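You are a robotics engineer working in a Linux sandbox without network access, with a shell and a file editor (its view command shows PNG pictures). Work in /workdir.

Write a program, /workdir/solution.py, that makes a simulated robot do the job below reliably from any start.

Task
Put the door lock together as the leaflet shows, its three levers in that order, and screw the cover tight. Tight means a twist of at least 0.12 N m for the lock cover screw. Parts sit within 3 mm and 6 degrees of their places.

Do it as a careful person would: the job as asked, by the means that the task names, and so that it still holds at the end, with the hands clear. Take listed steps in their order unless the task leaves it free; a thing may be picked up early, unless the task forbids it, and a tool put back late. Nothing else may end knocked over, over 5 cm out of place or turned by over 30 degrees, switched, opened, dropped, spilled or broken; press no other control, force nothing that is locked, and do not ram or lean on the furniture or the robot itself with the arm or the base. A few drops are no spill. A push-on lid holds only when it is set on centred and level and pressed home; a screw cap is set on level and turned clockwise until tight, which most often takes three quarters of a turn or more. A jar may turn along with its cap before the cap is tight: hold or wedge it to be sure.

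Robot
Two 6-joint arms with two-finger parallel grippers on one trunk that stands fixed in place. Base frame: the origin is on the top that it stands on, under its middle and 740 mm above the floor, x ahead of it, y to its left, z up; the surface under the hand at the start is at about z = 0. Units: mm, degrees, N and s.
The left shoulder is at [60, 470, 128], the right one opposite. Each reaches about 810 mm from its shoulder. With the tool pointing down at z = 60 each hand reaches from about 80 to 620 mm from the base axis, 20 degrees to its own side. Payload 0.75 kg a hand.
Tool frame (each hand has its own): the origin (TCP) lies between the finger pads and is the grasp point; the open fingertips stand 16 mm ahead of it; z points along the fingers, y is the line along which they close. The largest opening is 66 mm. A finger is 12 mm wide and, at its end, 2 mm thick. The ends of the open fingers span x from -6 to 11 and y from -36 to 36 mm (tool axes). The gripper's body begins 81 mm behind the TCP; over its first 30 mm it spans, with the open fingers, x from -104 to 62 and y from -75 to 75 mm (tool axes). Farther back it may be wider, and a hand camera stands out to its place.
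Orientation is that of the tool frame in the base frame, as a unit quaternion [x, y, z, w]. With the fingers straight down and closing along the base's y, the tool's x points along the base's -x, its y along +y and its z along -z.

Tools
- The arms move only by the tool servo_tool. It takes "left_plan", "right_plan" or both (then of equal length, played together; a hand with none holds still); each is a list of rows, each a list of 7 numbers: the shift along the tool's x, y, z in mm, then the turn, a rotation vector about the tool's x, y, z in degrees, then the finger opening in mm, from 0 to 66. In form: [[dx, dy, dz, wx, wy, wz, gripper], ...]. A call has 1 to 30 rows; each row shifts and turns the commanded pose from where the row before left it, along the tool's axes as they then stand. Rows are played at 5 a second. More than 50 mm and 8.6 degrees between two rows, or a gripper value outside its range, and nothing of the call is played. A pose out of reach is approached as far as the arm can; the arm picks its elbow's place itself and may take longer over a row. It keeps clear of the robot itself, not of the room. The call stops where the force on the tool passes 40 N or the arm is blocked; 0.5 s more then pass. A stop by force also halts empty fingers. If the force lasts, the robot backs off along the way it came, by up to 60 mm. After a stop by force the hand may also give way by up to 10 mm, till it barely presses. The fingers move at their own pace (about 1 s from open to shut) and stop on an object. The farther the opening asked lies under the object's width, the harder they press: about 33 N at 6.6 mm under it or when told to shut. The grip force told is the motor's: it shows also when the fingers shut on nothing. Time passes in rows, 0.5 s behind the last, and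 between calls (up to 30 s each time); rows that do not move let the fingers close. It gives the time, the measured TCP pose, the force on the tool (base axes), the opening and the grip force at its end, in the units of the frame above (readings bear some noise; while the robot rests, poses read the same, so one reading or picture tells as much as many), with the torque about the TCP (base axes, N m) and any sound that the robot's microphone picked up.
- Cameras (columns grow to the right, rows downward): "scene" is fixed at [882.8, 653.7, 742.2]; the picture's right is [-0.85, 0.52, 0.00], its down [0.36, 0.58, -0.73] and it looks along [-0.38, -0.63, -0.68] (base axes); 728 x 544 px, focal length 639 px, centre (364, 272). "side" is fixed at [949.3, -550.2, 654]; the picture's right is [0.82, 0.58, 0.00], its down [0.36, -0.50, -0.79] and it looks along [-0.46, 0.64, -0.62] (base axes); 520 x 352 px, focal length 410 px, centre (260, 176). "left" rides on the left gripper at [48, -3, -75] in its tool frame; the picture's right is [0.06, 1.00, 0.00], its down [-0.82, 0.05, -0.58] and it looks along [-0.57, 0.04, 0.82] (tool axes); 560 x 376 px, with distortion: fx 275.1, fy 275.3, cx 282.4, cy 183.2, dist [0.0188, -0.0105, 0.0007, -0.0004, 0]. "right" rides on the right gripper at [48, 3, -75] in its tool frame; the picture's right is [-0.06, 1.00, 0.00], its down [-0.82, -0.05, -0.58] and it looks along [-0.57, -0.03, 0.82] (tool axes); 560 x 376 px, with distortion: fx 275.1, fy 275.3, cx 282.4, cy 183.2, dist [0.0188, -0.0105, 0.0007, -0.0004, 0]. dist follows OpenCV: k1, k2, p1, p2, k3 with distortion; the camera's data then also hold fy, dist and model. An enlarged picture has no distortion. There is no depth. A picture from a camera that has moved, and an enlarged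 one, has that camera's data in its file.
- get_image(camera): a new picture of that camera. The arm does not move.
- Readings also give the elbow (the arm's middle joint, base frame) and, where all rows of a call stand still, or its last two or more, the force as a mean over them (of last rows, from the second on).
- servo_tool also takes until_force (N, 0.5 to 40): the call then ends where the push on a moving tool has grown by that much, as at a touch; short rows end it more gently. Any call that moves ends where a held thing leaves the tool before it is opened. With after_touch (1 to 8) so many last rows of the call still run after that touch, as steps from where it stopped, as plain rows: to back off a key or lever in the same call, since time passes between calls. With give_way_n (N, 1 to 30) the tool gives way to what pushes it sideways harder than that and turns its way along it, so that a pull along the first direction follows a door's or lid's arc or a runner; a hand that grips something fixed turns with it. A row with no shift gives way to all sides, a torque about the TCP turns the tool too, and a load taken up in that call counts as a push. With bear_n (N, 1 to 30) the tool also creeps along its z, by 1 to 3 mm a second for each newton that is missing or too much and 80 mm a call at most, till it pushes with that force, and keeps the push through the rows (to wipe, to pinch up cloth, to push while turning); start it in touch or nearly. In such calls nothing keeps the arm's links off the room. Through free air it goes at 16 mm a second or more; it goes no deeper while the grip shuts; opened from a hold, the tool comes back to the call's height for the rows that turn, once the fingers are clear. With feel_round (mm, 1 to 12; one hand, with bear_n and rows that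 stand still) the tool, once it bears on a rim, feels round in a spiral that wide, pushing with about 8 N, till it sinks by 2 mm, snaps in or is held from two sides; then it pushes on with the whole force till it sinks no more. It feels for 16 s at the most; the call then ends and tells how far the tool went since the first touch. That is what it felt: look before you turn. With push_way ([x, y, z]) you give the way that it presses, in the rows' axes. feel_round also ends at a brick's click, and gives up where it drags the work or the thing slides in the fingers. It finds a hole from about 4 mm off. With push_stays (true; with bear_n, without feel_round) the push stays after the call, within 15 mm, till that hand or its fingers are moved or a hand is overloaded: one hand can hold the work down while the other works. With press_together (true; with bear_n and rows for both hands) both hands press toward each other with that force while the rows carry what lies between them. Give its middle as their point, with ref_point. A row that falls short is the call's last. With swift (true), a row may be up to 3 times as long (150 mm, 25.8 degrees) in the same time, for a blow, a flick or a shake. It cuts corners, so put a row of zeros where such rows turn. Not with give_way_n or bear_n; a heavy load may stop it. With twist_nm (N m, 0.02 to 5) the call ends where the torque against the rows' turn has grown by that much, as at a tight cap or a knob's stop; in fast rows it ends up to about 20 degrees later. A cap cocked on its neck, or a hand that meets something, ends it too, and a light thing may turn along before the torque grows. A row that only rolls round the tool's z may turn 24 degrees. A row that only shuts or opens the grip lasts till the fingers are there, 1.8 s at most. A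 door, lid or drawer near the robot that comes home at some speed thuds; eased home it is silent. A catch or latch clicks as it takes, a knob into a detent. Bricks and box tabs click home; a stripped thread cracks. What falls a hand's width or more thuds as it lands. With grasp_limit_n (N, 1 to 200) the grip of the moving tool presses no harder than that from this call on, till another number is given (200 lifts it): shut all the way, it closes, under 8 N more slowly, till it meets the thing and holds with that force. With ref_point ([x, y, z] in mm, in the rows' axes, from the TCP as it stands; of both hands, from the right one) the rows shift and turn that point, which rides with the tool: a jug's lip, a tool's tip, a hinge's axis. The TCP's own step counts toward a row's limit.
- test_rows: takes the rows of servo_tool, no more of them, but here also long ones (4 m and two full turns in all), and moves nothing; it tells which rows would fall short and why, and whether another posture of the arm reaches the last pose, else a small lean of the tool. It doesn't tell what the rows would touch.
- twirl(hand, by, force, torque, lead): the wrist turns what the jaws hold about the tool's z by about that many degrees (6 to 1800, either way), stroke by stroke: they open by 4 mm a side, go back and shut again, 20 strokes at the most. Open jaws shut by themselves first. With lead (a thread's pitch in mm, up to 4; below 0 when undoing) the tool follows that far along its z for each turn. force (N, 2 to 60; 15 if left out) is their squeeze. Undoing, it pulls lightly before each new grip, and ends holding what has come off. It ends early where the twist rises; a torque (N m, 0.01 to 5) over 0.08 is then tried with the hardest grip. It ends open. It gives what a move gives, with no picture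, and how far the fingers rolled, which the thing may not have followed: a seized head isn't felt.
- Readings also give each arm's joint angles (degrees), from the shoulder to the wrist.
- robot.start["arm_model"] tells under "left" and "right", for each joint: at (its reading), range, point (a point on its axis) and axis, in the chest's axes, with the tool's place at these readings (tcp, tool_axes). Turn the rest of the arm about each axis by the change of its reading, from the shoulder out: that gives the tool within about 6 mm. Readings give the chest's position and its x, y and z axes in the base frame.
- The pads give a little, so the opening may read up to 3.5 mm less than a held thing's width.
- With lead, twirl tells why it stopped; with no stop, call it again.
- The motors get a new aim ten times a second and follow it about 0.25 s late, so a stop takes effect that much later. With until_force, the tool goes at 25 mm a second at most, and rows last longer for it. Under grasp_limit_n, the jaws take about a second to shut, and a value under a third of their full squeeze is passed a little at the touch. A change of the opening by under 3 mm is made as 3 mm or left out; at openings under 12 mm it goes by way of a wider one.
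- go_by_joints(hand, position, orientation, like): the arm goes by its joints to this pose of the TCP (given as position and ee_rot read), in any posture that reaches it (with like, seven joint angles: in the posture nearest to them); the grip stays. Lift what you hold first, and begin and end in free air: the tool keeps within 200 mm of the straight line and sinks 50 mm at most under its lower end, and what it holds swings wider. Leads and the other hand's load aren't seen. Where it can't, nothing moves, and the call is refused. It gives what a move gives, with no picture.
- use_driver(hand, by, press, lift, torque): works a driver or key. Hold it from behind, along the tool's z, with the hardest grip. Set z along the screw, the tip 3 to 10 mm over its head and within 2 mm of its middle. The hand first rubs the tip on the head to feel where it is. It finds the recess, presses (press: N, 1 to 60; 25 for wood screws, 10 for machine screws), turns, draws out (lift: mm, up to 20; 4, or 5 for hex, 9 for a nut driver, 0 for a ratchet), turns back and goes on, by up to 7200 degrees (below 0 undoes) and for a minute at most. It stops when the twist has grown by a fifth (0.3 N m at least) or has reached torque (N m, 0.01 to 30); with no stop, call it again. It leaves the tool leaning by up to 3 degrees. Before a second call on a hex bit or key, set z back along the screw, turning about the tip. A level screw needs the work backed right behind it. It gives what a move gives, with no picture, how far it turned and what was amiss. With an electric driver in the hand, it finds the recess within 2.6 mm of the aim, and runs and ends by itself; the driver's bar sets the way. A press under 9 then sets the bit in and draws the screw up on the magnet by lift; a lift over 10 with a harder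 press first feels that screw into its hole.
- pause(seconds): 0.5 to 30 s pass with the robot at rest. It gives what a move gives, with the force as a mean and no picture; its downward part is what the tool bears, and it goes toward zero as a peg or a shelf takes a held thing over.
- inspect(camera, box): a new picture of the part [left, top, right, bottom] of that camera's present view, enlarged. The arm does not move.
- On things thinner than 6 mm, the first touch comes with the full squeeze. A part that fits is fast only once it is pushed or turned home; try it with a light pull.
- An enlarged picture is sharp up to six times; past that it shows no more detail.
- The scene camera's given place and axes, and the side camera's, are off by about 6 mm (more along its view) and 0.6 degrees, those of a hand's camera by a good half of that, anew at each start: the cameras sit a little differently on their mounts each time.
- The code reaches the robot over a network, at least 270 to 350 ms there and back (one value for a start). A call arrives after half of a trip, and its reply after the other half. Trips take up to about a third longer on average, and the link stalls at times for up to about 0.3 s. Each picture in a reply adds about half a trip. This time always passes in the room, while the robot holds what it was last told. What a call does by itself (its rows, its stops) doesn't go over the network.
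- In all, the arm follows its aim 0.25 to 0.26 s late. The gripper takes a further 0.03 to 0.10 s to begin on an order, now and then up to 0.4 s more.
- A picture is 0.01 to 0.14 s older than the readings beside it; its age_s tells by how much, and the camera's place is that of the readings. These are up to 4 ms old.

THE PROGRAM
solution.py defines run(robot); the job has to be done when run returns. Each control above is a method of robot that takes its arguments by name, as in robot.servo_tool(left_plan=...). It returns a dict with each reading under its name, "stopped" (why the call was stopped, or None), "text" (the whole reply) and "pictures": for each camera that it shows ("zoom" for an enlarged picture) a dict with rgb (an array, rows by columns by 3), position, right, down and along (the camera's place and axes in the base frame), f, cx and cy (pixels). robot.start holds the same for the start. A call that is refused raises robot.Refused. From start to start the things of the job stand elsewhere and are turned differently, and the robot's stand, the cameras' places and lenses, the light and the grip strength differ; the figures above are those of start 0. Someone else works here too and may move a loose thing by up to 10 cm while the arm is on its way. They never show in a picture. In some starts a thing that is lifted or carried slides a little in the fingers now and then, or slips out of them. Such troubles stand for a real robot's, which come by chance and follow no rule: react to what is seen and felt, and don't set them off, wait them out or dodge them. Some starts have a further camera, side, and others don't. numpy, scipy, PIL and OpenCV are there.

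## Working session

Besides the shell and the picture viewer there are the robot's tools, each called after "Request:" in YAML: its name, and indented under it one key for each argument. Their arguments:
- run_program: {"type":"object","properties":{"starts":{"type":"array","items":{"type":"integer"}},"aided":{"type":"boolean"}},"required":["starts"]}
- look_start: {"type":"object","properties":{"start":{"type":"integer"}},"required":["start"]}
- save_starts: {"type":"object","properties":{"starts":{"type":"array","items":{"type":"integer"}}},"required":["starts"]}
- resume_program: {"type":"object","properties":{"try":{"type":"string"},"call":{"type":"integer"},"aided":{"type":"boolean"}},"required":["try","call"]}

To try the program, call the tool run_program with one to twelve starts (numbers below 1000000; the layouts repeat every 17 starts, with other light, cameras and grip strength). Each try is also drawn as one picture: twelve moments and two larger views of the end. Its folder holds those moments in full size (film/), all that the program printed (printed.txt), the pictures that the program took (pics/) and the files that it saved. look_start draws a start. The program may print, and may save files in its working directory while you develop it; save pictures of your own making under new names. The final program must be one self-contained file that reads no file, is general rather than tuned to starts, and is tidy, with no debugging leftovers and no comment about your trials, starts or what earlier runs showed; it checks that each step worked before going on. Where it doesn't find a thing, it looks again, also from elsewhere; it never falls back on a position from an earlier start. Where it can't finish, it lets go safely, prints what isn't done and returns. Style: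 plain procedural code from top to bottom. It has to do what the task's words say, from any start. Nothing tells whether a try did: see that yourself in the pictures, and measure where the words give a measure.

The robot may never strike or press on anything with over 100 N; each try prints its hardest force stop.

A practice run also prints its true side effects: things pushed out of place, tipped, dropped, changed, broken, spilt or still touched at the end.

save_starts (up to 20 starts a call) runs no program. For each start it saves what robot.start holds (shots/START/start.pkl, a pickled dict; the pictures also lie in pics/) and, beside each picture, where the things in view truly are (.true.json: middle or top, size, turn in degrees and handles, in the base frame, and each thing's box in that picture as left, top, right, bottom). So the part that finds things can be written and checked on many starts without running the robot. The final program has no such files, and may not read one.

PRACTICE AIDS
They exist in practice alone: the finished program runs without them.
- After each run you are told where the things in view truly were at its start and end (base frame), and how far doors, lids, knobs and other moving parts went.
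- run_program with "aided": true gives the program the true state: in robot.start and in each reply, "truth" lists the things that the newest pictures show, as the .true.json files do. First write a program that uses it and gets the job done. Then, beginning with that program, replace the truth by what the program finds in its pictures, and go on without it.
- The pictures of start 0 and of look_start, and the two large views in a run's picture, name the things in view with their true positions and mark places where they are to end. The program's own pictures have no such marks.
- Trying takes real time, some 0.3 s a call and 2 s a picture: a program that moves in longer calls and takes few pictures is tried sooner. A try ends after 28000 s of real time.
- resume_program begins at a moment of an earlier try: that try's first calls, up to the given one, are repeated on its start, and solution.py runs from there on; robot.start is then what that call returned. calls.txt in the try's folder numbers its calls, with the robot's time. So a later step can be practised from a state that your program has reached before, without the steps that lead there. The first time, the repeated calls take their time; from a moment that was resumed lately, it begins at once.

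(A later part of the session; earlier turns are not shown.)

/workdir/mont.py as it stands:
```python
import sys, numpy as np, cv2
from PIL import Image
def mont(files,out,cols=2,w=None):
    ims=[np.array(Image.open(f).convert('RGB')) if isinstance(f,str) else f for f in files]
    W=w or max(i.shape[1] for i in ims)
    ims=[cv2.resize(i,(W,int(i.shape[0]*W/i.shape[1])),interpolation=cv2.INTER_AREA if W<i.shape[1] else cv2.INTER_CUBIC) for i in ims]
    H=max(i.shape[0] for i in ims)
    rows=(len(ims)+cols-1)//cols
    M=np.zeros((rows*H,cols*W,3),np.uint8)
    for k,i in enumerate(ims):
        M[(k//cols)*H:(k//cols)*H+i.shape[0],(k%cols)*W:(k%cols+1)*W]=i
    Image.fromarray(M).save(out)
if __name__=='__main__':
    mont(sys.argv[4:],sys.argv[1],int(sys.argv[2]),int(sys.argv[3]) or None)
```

Request:
run_program:
  starts: [19,21,22,25,29,30]
  aided: true

```text
start 19: the program ran to its end; ended at 96 s after 109 calls; force stops 0; side effects: none; picture: runs/011_start19/film.png
truly, at the start (base frame, mm): rim lock case middle [457.0, 37.0, 25.0], turned -11.0 degrees; latch bolt middle [331.0, -230.0, 11.0], turned 78.0 degrees; latch spring middle [608.0, -120.0, 14.0], turned 80.0 degrees; spindle follower middle [387.0, -158.0, 17.0], turned 27.0 degrees; dead bolt middle [440.0, -289.0, 22.0], turned 90.0 degrees; brass lock lever middle [535.0, -276.0, 19.0], turned 90.0 degrees; blued lock lever middle [490.0, -276.0, 19.0], turned 90.0 degrees; copper lock lever middle [580.0, -276.0, 19.0], turned 90.0 degrees; lock cover middle [595.0, 267.0, 18.0], turned -125.0 degrees; lock cover screw middle [397.0, 199.0, 7.0], turned -89.0 degrees; lock leaflet middle [177.0, 69.0, 133.0], turned 85.0 degrees; short screwdriver middle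 [393.0, 370.0, 57.0], turned -88.0 degrees; lock cover board middle [465.0, 310.0, 23.0], turned 87.0 degrees; lock parts board middle [474.0, -224.0, 9.0], turned 90.0 degrees
truly, at the end (base frame, mm): rim lock case middle [457.0, 37.0, 25.0], turned -11.0 degrees; latch bolt middle [331.0, -230.0, 11.0], turned 78.0 degrees; latch spring middle [608.0, -120.0, 14.0], turned 80.0 degrees; spindle follower middle [387.0, -158.0, 17.0], turned 27.0 degrees; dead bolt middle [440.0, -289.0, 22.0], turned 90.0 degrees; brass lock lever middle [535.0, -276.0, 19.0], turned 90.0 degrees; blued lock lever middle [490.0, -276.0, 19.0], turned 90.0 degrees; copper lock lever middle [580.0, -276.0, 19.0], turned 90.0 degrees; lock cover middle [595.0, 267.0, 18.0], turned -125.0 degrees; lock cover screw middle [457.0, 316.0, 13.0], turned 150.0 degrees; lock cover screw middle [397.0, 199.0, 7.0], turned -89.0 degrees; short screwdriver middle [393.0, 370.0, 57.0], turned -88.0 degrees; lock cover board middle [465.0, 310.0, 23.0], turned 87.0 degrees; laser level middle [230.0, 870.0, 95.0], turned -90.0 degrees; lock parts board middle [474.0, -224.0, 9.0], turned 90.0 degrees
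truly, parts that move: laser level switch turns from -10 (shut) to 10 (open) degrees: -10 at the start, -10 to -10 on the way, -10 at the end

start 21: the program ran to its end; ended at 110 s after 112 calls; force stops 0; side effects: none; picture: runs/011_start21/film.png
truly, at the start (base frame, mm): rim lock case middle [498.0, -6.0, 25.0], turned -13.0 degrees; latch bolt middle [287.0, -359.0, 14.0], turned 26.0 degrees; latch spring middle [438.0, -207.0, 14.0], turned -26.0 degrees; spindle follower middle [504.0, -170.0, 8.0], turned 33.0 degrees; dead bolt middle [363.0, -175.0, 13.0], turned 178.0 degrees; brass lock lever middle [495.0, -343.0, 19.0], turned 88.0 degrees; blued lock lever middle [450.0, -342.0, 19.0], turned 88.0 degrees; copper lock lever middle [540.0, -344.0, 19.0], turned 88.0 degrees; lock cover middle [606.0, 325.0, 20.0], turned 64.0 degrees; lock cover screw middle [515.0, 193.0, 13.0], turned -7.0 degrees; lock cover screw middle [463.0, 214.0, 13.0], turned -177.0 degrees; lock parts board middle [437.0, -289.0, 9.0], turned 88.0 degrees; short screwdriver middle [412.0, 316.0, 57.0], turned -79.0 degrees; lock leaflet middle [171.0, -81.0, 133.0], turned 87.0 degrees; lock cover board middle [492.0, 267.0, 23.0], turned 95.0 degrees
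truly, at the end (base frame, mm): rim lock case middle [498.0, -6.0, 25.0], turned -13.0 degrees; latch bolt middle [287.0, -359.0, 14.0], turned 26.0 degrees; latch spring middle [438.0, -207.0, 14.0], turned -26.0 degrees; spindle follower middle [504.0, -170.0, 8.0], turned 33.0 degrees; dead bolt middle [363.0, -175.0, 13.0], turned 178.0 degrees; brass lock lever middle [495.0, -343.0, 19.0], turned 88.0 degrees; blued lock lever middle [450.0, -342.0, 19.0], turned 88.0 degrees; copper lock lever middle [540.0, -344.0, 19.0], turned 88.0 degrees; lock cover middle [606.0, 325.0, 20.0], turned 64.0 degrees; lock cover screw middle [515.0, 193.0, 13.0], turned -7.0 degrees; lock cover screw middle [463.0, 214.0, 13.0], turned -177.0 degrees; short screwdriver middle [412.0, 316.0, 57.0], turned -79.0 degrees; laser level middle [230.0, 820.0, 95.0], turned -90.0 degrees; lock parts board middle [437.0, -289.0, 9.0], turned 88.0 degrees; lock cover board middle [492.0, 267.0, 23.0], turned 95.0 degrees

start 22: the program ran to its end; ended at 82 s after 99 calls; force stops 0; side effects: none; picture: runs/011_start22/film.png
truly, at the start (base frame, mm): rim lock case middle [403.0, 101.0, 25.0], turned -172.0 degrees; latch bolt middle [344.0, -125.0, 16.0], turned -124.0 degrees; latch spring middle [540.0, -108.0, 14.0], turned 113.0 degrees; spindle follower middle [507.0, -167.0, 17.0], turned -174.0 degrees; dead bolt middle [435.0, -206.0, 25.0], turned 79.0 degrees; brass lock lever middle [543.0, -241.0, 19.0], turned 95.0 degrees; blued lock lever middle [498.0, -245.0, 19.0], turned 95.0 degrees; copper lock lever middle [588.0, -237.0, 19.0], turned 95.0 degrees; lock cover middle [602.0, 436.0, 18.0], turned -31.0 degrees; lock cover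 screw middle [602.0, 278.0, 13.0], turned -130.0 degrees; lock cover screw middle [481.0, 248.0, 4.0], turned -5.0 degrees; lock leaflet middle [159.0, 65.0, 133.0], turned 91.0 degrees; short screwdriver middle [427.0, 429.0, 57.0], turned -94.0 degrees; lock cover board middle [491.0, 361.0, 23.0], turned 81.0 degrees
truly, at the end (base frame, mm): rim lock case middle [403.0, 101.0, 25.0], turned -172.0 degrees; latch bolt middle [344.0, -125.0, 16.0], turned -124.0 degrees; latch spring middle [540.0, -108.0, 14.0], turned 113.0 degrees; spindle follower middle [507.0, -167.0, 17.0], turned -174.0 degrees; dead bolt middle [435.0, -206.0, 25.0], turned 79.0 degrees; brass lock lever middle [543.0, -241.0, 19.0], turned 95.0 degrees; blued lock lever middle [498.0, -245.0, 19.0], turned 95.0 degrees; copper lock lever middle [588.0, -237.0, 19.0], turned 95.0 degrees; lock cover middle [602.0, 436.0, 18.0], turned -31.0 degrees; lock cover screw middle [602.0, 278.0, 13.0], turned -130.0 degrees; lock cover screw middle [481.0, 248.0, 4.0], turned -5.0 degrees; short screwdriver middle [427.0, 429.0, 57.0], turned -94.0 degrees; lock cover board middle [491.0, 361.0, 23.0], turned 81.0 degrees; laser level middle [230.0, 920.0, 95.0], turned -90.0 degrees; lock parts board middle [479.0, -195.0, 9.0], turned 95.0 degrees
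truly, parts that move: laser level switch turns from -10 (shut) to 10 (open) degrees: -10 at the start, -10 to -10 on the way, -10 at the end

start 25: the program ran to its end; ended at 99 s after 116 calls; force stops 0; side effects: none; picture: runs/011_start25/film.png
truly, at the start (base frame, mm): rim lock case middle [475.0, 86.0, 25.0], turned -3.0 degrees; latch bolt middle [254.0, -174.0, 7.0], turned -102.0 degrees; latch spring middle [508.0, -115.0, 14.0], turned -130.0 degrees; spindle follower middle [461.0, -128.0, 17.0], turned 4.0 degrees; dead bolt middle [578.0, -127.0, 18.0], turned -25.0 degrees; brass lock lever middle [562.0, -253.0, 19.0], turned 93.0 degrees; blued lock lever middle [518.0, -255.0, 19.0], turned 93.0 degrees; copper lock lever middle [607.0, -250.0, 19.0], turned 93.0 degrees; lock cover middle [555.0, 308.0, 24.0], turned 118.0 degrees; lock cover screw middle [444.0, 319.0, 13.0], turned -111.0 degrees; lock cover screw middle [455.0, 359.0, 13.0], turned -97.0 degrees; lock leaflet middle [198.0, 134.0, 133.0], turned 99.0 degrees; short screwdriver middle [408.0, 416.0, 57.0], turned -86.0 degrees; lock cover board middle [481.0, 358.0, 23.0], turned 89.0 degrees
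truly, at the end (base frame, mm): rim lock case middle [475.0, 86.0, 25.0], turned -3.0 degrees; latch bolt middle [254.0, -174.0, 7.0], turned -102.0 degrees; latch spring middle [508.0, -115.0, 14.0], turned -130.0 degrees; spindle follower middle [461.0, -128.0, 17.0], turned 4.0 degrees; dead bolt middle [578.0, -127.0, 18.0], turned -25.0 degrees; brass lock lever middle [562.0, -253.0, 19.0], turned 93.0 degrees; blued lock lever middle [518.0, -255.0, 19.0], turned 93.0 degrees; copper lock lever middle [607.0, -250.0, 19.0], turned 93.0 degrees; lock cover middle [555.0, 308.0, 24.0], turned 118.0 degrees; lock cover screw middle [444.0, 319.0, 13.0], turned -111.0 degrees; lock cover screw middle [455.0, 359.0, 13.0], turned -97.0 degrees; short screwdriver middle [408.0, 416.0, 57.0], turned -86.0 degrees; lock cover board middle [481.0, 358.0, 23.0], turned 89.0 degrees; laser level middle [230.0, 920.0, 95.0], turned -90.0 degrees; lock parts board middle [500.0, -204.0, 9.0], turned 93.0 degrees

start 29: the program ran to its end; ended at 72 s after 91 calls; force stops 0; side effects: none; picture: runs/011_start29/film.png
truly, at the start (base frame, mm): rim lock case middle [423.0, 36.0, 25.0], turned 3.0 degrees; latch bolt middle [372.0, -265.0, 16.0], turned 130.0 degrees; latch spring middle [578.0, -179.0, 15.0], turned 177.0 degrees; spindle follower middle [514.0, -122.0, 9.0], turned 90.0 degrees; dead bolt middle [574.0, -129.0, 16.0], turned 61.0 degrees; brass lock lever middle [560.0, -290.0, 19.0], turned 88.0 degrees; blued lock lever middle [515.0, -289.0, 19.0], turned 88.0 degrees; copper lock lever middle [605.0, -291.0, 19.0], turned 88.0 degrees; lock cover middle [606.0, 211.0, 17.0], turned 105.0 degrees; lock cover screw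 middle [461.0, 348.0, 13.0], turned -175.0 degrees; lock cover screw middle [441.0, 232.0, 13.0], turned -109.0 degrees; lock leaflet middle [179.0, 10.0, 133.0], turned 90.0 degrees; short screwdriver middle [391.0, 325.0, 57.0], turned -82.0 degrees; lock cover board middle [468.0, 271.0, 23.0], turned 92.0 degrees
truly, at the end (base frame, mm): rim lock case middle [423.0, 36.0, 25.0], turned 3.0 degrees; latch bolt middle [372.0, -265.0, 16.0], turned 130.0 degrees; latch spring middle [578.0, -179.0, 15.0], turned 177.0 degrees; spindle follower middle [514.0, -122.0, 9.0], turned 90.0 degrees; dead bolt middle [574.0, -129.0, 16.0], turned 61.0 degrees; brass lock lever middle [560.0, -290.0, 19.0], turned 88.0 degrees; blued lock lever middle [515.0, -289.0, 19.0], turned 88.0 degrees; copper lock lever middle [605.0, -291.0, 19.0], turned 88.0 degrees; lock cover middle [606.0, 211.0, 17.0], turned 105.0 degrees; lock cover screw middle [461.0, 348.0, 13.0], turned -175.0 degrees; lock cover screw middle [441.0, 232.0, 13.0], turned -109.0 degrees; short screwdriver middle [391.0, 325.0, 57.0], turned -82.0 degrees; laser level middle [230.0, 870.0, 95.0], turned -90.0 degrees; lock cover board middle [468.0, 271.0, 23.0], turned 92.0 degrees; lock parts board middle [501.0, -236.0, 9.0], turned 88.0 degrees

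start 30: the program ran to its end; ended at 97 s after 110 calls; force stops 0; side effects: none; picture: runs/011_start30/film.png
truly, at the start (base frame, mm): rim lock case middle [520.0, 28.0, 25.0], turned -80.0 degrees; latch bolt middle [352.0, -331.0, 16.0], turned -20.0 degrees; latch spring middle [545.0, -221.0, 14.0], turned 2.0 degrees; spindle follower middle [634.0, -249.0, 8.0], turned 78.0 degrees; dead bolt middle [387.0, -247.0, 20.0], turned 157.0 degrees; brass lock lever middle [518.0, -303.0, 19.0], turned 81.0 degrees; blued lock lever middle [474.0, -296.0, 19.0], turned 81.0 degrees; copper lock lever middle [562.0, -310.0, 19.0], turned 81.0 degrees; lock cover middle [566.0, 251.0, 20.0], turned 144.0 degrees; lock cover screw middle [404.0, 299.0, 13.0], turned -161.0 degrees; lock cover screw middle [439.0, 189.0, 4.0], turned -121.0 degrees; lock leaflet middle [163.0, -50.0, 133.0], turned 90.0 degrees; short screwdriver middle [386.0, 369.0, 57.0], turned -92.0 degrees; lock cover board middle [453.0, 303.0, 23.0], turned 83.0 degrees
truly, at the end (base frame, mm): rim lock case middle [520.0, 28.0, 25.0], turned -80.0 degrees; latch bolt middle [352.0, -331.0, 16.0], turned -20.0 degrees; latch spring middle [545.0, -221.0, 14.0], turned 2.0 degrees; spindle follower middle [634.0, -249.0, 8.0], turned 78.0 degrees; dead bolt middle [387.0, -247.0, 20.0], turned 157.0 degrees; brass lock lever middle [518.0, -303.0, 19.0], turned 81.0 degrees; blued lock lever middle [474.0, -296.0, 19.0], turned 81.0 degrees; copper lock lever middle [562.0, -310.0, 19.0], turned 81.0 degrees; lock cover middle [566.0, 251.0, 20.0], turned 144.0 degrees; lock cover screw middle [404.0, 299.0, 13.0], turned -161.0 degrees; lock cover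 screw middle [439.0, 189.0, 4.0], turned -121.0 degrees; short screwdriver middle [386.0, 369.0, 57.0], turned -92.0 degrees; lock cover board middle [453.0, 303.0, 23.0], turned 83.0 degrees; laser level middle [230.0, 870.0, 95.0], turned -90.0 degrees; lock parts board middle [467.0, -243.0, 9.0], turned 81.0 degrees
```

```bash
cd /workdir; for d in runs/011_*; do echo $d; grep RESULT $d/log.txt | cut -c15-; done; python mont.py m1.png 1 1900 runs/011_*/found.png
```

```text
runs/011_start19
leaflet err 7 yaw -0 [183.89  71.85   0.    85.06   0.01] cpu 0.6
case err 9 yaw 0 [466.11  39.49   0.03 -11.2    0.07] cpu 3.3
parts board err 9 yaw -0 [ 483.39 -223.81   -0.02   90.08    0.01] cpu 2.4
tool board err 11 yaw -0 [475.22 313.35   0.01  87.34   0.02] cpu 2.3
driver err 12 yaw 80 [ 402.32  377.79   11.5  -167.58    2.86] cpu 1.6
cover err 8 yaw -1 [ 593.5   258.75   11.16 -124.49    9.06] cpu 4.7
copper lever err 8 yaw 0 [ 587.55 -273.79   14.89   89.63    0.73] cpu 0.3
blued lever err 8 yaw 0 [ 497.49 -274.44   15.18   89.72    0.59] cpu 0.3
brass lever err 9 yaw 0 [ 543.72 -276.56   18.03   89.75    0.46] cpu 0.3
dead bolt err 12 yaw -0 [ 451.57 -292.22   19.17   90.3     6.77] cpu 0.3
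latch err 9 yaw 1 [ 335.56 -229.04    5.84   77.49    5.59] cpu 0.3
follower err 9 yaw 1 [ 396.16 -157.25    8.5    25.98    0.57] cpu 0.4
spring err 19 yaw -29 [ 619.41 -135.64   22.31  108.79   42.21] cpu 6.1
first screw MISSING [[397.0, 199.0, 7.0]]
second screw MISSING [[397.0, 199.0, 7.0]]
runs/011_start21
leaflet err 21 yaw 0 [152.82 -91.09  -0.    86.57   0.01] cpu 0.5
case err 4 yaw 0 [495.25  -8.22  -0.04 -13.34   0.02] cpu 6.7
parts board err 4 yaw -0 [ 433.45 -290.21   -0.01   88.1     0.  ] cpu 4.5
tool board err 8 yaw -0 [485.54 262.71   0.02  95.     0.02] cpu 2.3
driver err 5 yaw 85 [ 405.74  315.51   12.11 -164.28    2.08] cpu 0.3
cover err 1 yaw 1 [605.05 323.9   18.98  63.48  10.45] cpu 0.4
copper lever err 22 yaw -0 [ 530.34 -364.     19.06   88.45    1.49] cpu 0.3
blued lever err 24 yaw -1 [ 437.74 -362.73   18.14   88.54    1.22] cpu 0.3
brass lever err 22 yaw -1 [ 484.38 -362.57   18.99   88.57    1.62] cpu 0.5
dead bolt err 9 yaw 1 [ 356.86 -186.38   14.44  177.09   40.99] cpu 3.8
latch err 3 yaw 1 [ 282.37 -354.89    8.31   25.42    8.12] cpu 14.2
follower err 7 yaw 0 [ 503.97 -182.17   15.73   32.83   90.85] cpu 5.4
spring err 23 yaw -179 [ 425.78 -226.24   13.64  152.96  179.39] cpu 6.0
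first screw err 8 yaw 139 [ 513.35  181.05   11.92 -146.42   74.92] cpu 2.2
second screw err 8 yaw 134 [452.18 212.57  11.68  48.51  74.36] cpu 2.2
runs/011_start22
leaflet err 8 yaw 2 [152.53  69.15   0.01  88.95   0.02] cpu 0.5
case err 13 yaw -1 [ 413.69  107.54   -0.13 -171.24    0.03] cpu 3.3
parts board err 13 yaw 0 [ 473.84 -183.61    0.01   94.75    0.  ] cpu 4.4
tool board err 11 yaw -0 [500.48 365.78  -0.04  81.11   0.01] cpu 2.4
driver err 11 yaw -97 [434.42 436.18   9.68   2.51   0.98] cpu 1.6
cover err 9 yaw 0 [609.3  439.32   9.32 -31.11   8.24] cpu 0.3
copper lever err 10 yaw -0 [ 597.91 -234.2     8.53   95.32    1.9 ] cpu 0.3
blued lever err 11 yaw -0 [ 508.37 -242.55    8.2    95.42    1.17] cpu 0.3
brass lever err 11 yaw -0 [ 553.32 -237.75    8.93   95.45    0.85] cpu 0.3
dead bolt err 16 yaw -0 [ 451.6  -197.31   15.46   79.14   25.52] cpu 0.6
latch err 17 yaw -0 [ 362.51 -118.61    8.59 -123.9     1.05] cpu 0.3
follower err 16 yaw 179 [ 520.36 -157.37    8.25    7.44    1.38] cpu 0.4
spring err 16 yaw -177 [552.88 -98.47  14.94 -69.99  90.29] cpu 5.9
first screw err 17 yaw -45 [490.26 263.03  10.63  39.9   75.54] cpu 2.5
second screw err 11 yaw -42 [477.31 264.28  10.04  37.13  75.03] cpu 5.3
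runs/011_start25
leaflet err 21 yaw 1 [179.57 144.89  -0.04  98.21   0.02] cpu 0.5
case err 9 yaw 0 [474.05  95.12   0.08  -3.48   0.01] cpu 3.3
parts board err 10 yaw 1 [ 496.82 -194.72   -0.02   92.14    0.01] cpu 2.3
tool board err 10 yaw 1 [484.17 367.75   0.02  88.06   0.01] cpu 2.2
driver err 14 yaw 85 [ 408.95  429.73   10.44 -170.76    1.6 ] cpu 1.7
cover err 11 yaw -179 [559.4  317.74  19.77 -62.7    0.38] cpu 4.4
copper lever err 7 yaw 1 [ 604.33 -243.34   17.14   92.24    0.41] cpu 0.3
blued lever err 9 yaw 1 [ 514.39 -246.74   17.01   92.12    1.11] cpu 0.3
brass lever err 9 yaw 1 [ 559.84 -244.16   17.91   92.32    0.57] cpu 0.3
dead bolt err 8 yaw 2 [ 576.08 -119.77   10.98  -27.28    2.63] cpu 0.8
latch err 11 yaw -0 [ 269.06 -170.52   -0.3  -101.53    0.98] cpu 7.3
follower err 10 yaw 180 [ 458.7  -118.74    9.1  -175.84    0.78] cpu 0.4
spring MISSING [[508.0, -115.0, 14.0]]
first screw err 11 yaw 137 [451.69 365.31  11.21 126.18  76.27] cpu 2.7
second screw err 218 yaw -142 [504.75 115.5   35.95  31.3   57.03] cpu 4.9
runs/011_start29
leaflet err 9 yaw -0 [172.22   4.31   0.06  90.07   0.02] cpu 0.5
case err 8 yaw 0 [429.69  32.24  -0.17   2.66   0.03] cpu 3.3
parts board err 8 yaw -1 [ 508.26 -239.91   -0.03   88.54    0.01] cpu 2.1
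tool board err 9 yaw -1 [475.53 266.73  -0.04  92.62   0.01] cpu 2.2
driver err 6 yaw -94 [396.15 323.4    9.58  12.32   1.28] cpu 1.6
cover err 7 yaw -0 [610.91 207.07   8.43 105.2   10.03] cpu 0.4
copper lever err 8 yaw -1 [ 611.11 -296.48   14.34   88.6     1.86] cpu 0.3
blued lever err 8 yaw -1 [ 521.4  -293.87   14.63   88.57    2.78] cpu 0.3
brass lever err 8 yaw -1 [ 566.78 -294.37   15.75   88.66    1.42] cpu 0.3
dead bolt err 9 yaw -0 [ 583.23 -131.52   13.35   61.17    6.34] cpu 0.3
latch err 8 yaw -1 [ 374.51 -273.69    5.76  130.59    0.8 ] cpu 0.3
follower err 9 yaw 0 [ 522.79 -126.76    3.61   89.68   13.37] cpu 0.4
spring MISSING [[578.0, -179.0, 15.0]]
first screw err 9 yaw 42 [ 452.19  221.2    11.15 -151.01   76.15] cpu 2.5
second screw err 9 yaw 45 [463.69 337.52  11.21 140.17  77.72] cpu 2.5
runs/011_start30
leaflet err 22 yaw 1 [153.66 -30.21   0.03  88.95   0.01] cpu 0.5
case err 19 yaw 0 [523.92  46.52  -0.05 -80.21   0.02] cpu 3.3
parts board err 6 yaw -0 [ 473.34 -243.74   -0.01   81.26    0.  ] cpu 4.3
tool board err 16 yaw 1 [462.21 315.81  -0.02  81.94   0.01] cpu 2.3
driver err 20 yaw 90 [395.37 386.59  10.63 177.53   1.49] cpu 1.6
cover err 13 yaw 0 [566.18 263.83   1.87 143.77   8.52] cpu 0.4
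copper lever err 21 yaw 1 [ 563.07 -289.05   15.51   80.4     1.65] cpu 0.3
blued lever err 22 yaw 1 [ 475.87 -274.1    15.91   80.21    1.79] cpu 0.3
brass lever err 21 yaw 1 [ 519.19 -281.72   15.55   80.37    2.03] cpu 0.3
dead bolt err 19 yaw -0 [ 387.2  -230.29    7.2   157.08   21.2 ] cpu 0.6
latch err 22 yaw -0 [ 355.87 -304.08    5.11  -19.8     1.42] cpu 0.3
follower err 19 yaw 0 [ 633.99 -230.35   13.34   77.75  178.57] cpu 0.4
spring err 20 yaw -1 [ 546.94 -200.62   14.57    3.22   89.9 ] cpu 5.9
first screw err 10 yaw -21 [ 453.39  181.91    2.26 -100.19   58.85] cpu 5.1
second screw err 9 yaw 136 [406.   297.33  11.39  63.14  74.91] cpu 4.9
```

```bash
cd /workdir; ls; ls src dev; wc -l src/*.py
```

```text
__pycache__
case_ba.pkl
dev
leaf.py
m1.png
m2.png
m3.png
mont.py
pics
plotlay.py
runs
shots
solution.py
src
start0
dev:
__pycache__
an1.py
an2.py
an3.py
an4.py
an5.py
an6.py
ba.py
kin.py
layout.py
load.py
m_boards.py
m_bolts.py
m_case.py
m_driver.py
m_fing.py
m_small.py
m_spring.py
measure.py
rec.py
sheet.py
t_find.py
x.py

src:
10_geometry.py
20_solids.py
30_models.py
40_fit.py
45_search.py
50_belief.py
60_arm.py
70_look.py
72_find.py
75_paths.py
   95 src/10_geometry.py
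  103 src/20_solids.py
  183 src/30_models.py
  139 src/40_fit.py
  116 src/45_search.py
  136 src/50_belief.py
  113 src/60_arm.py
  128 src/70_look.py
  107 src/72_find.py
   97 src/75_paths.py
 1217 total
```

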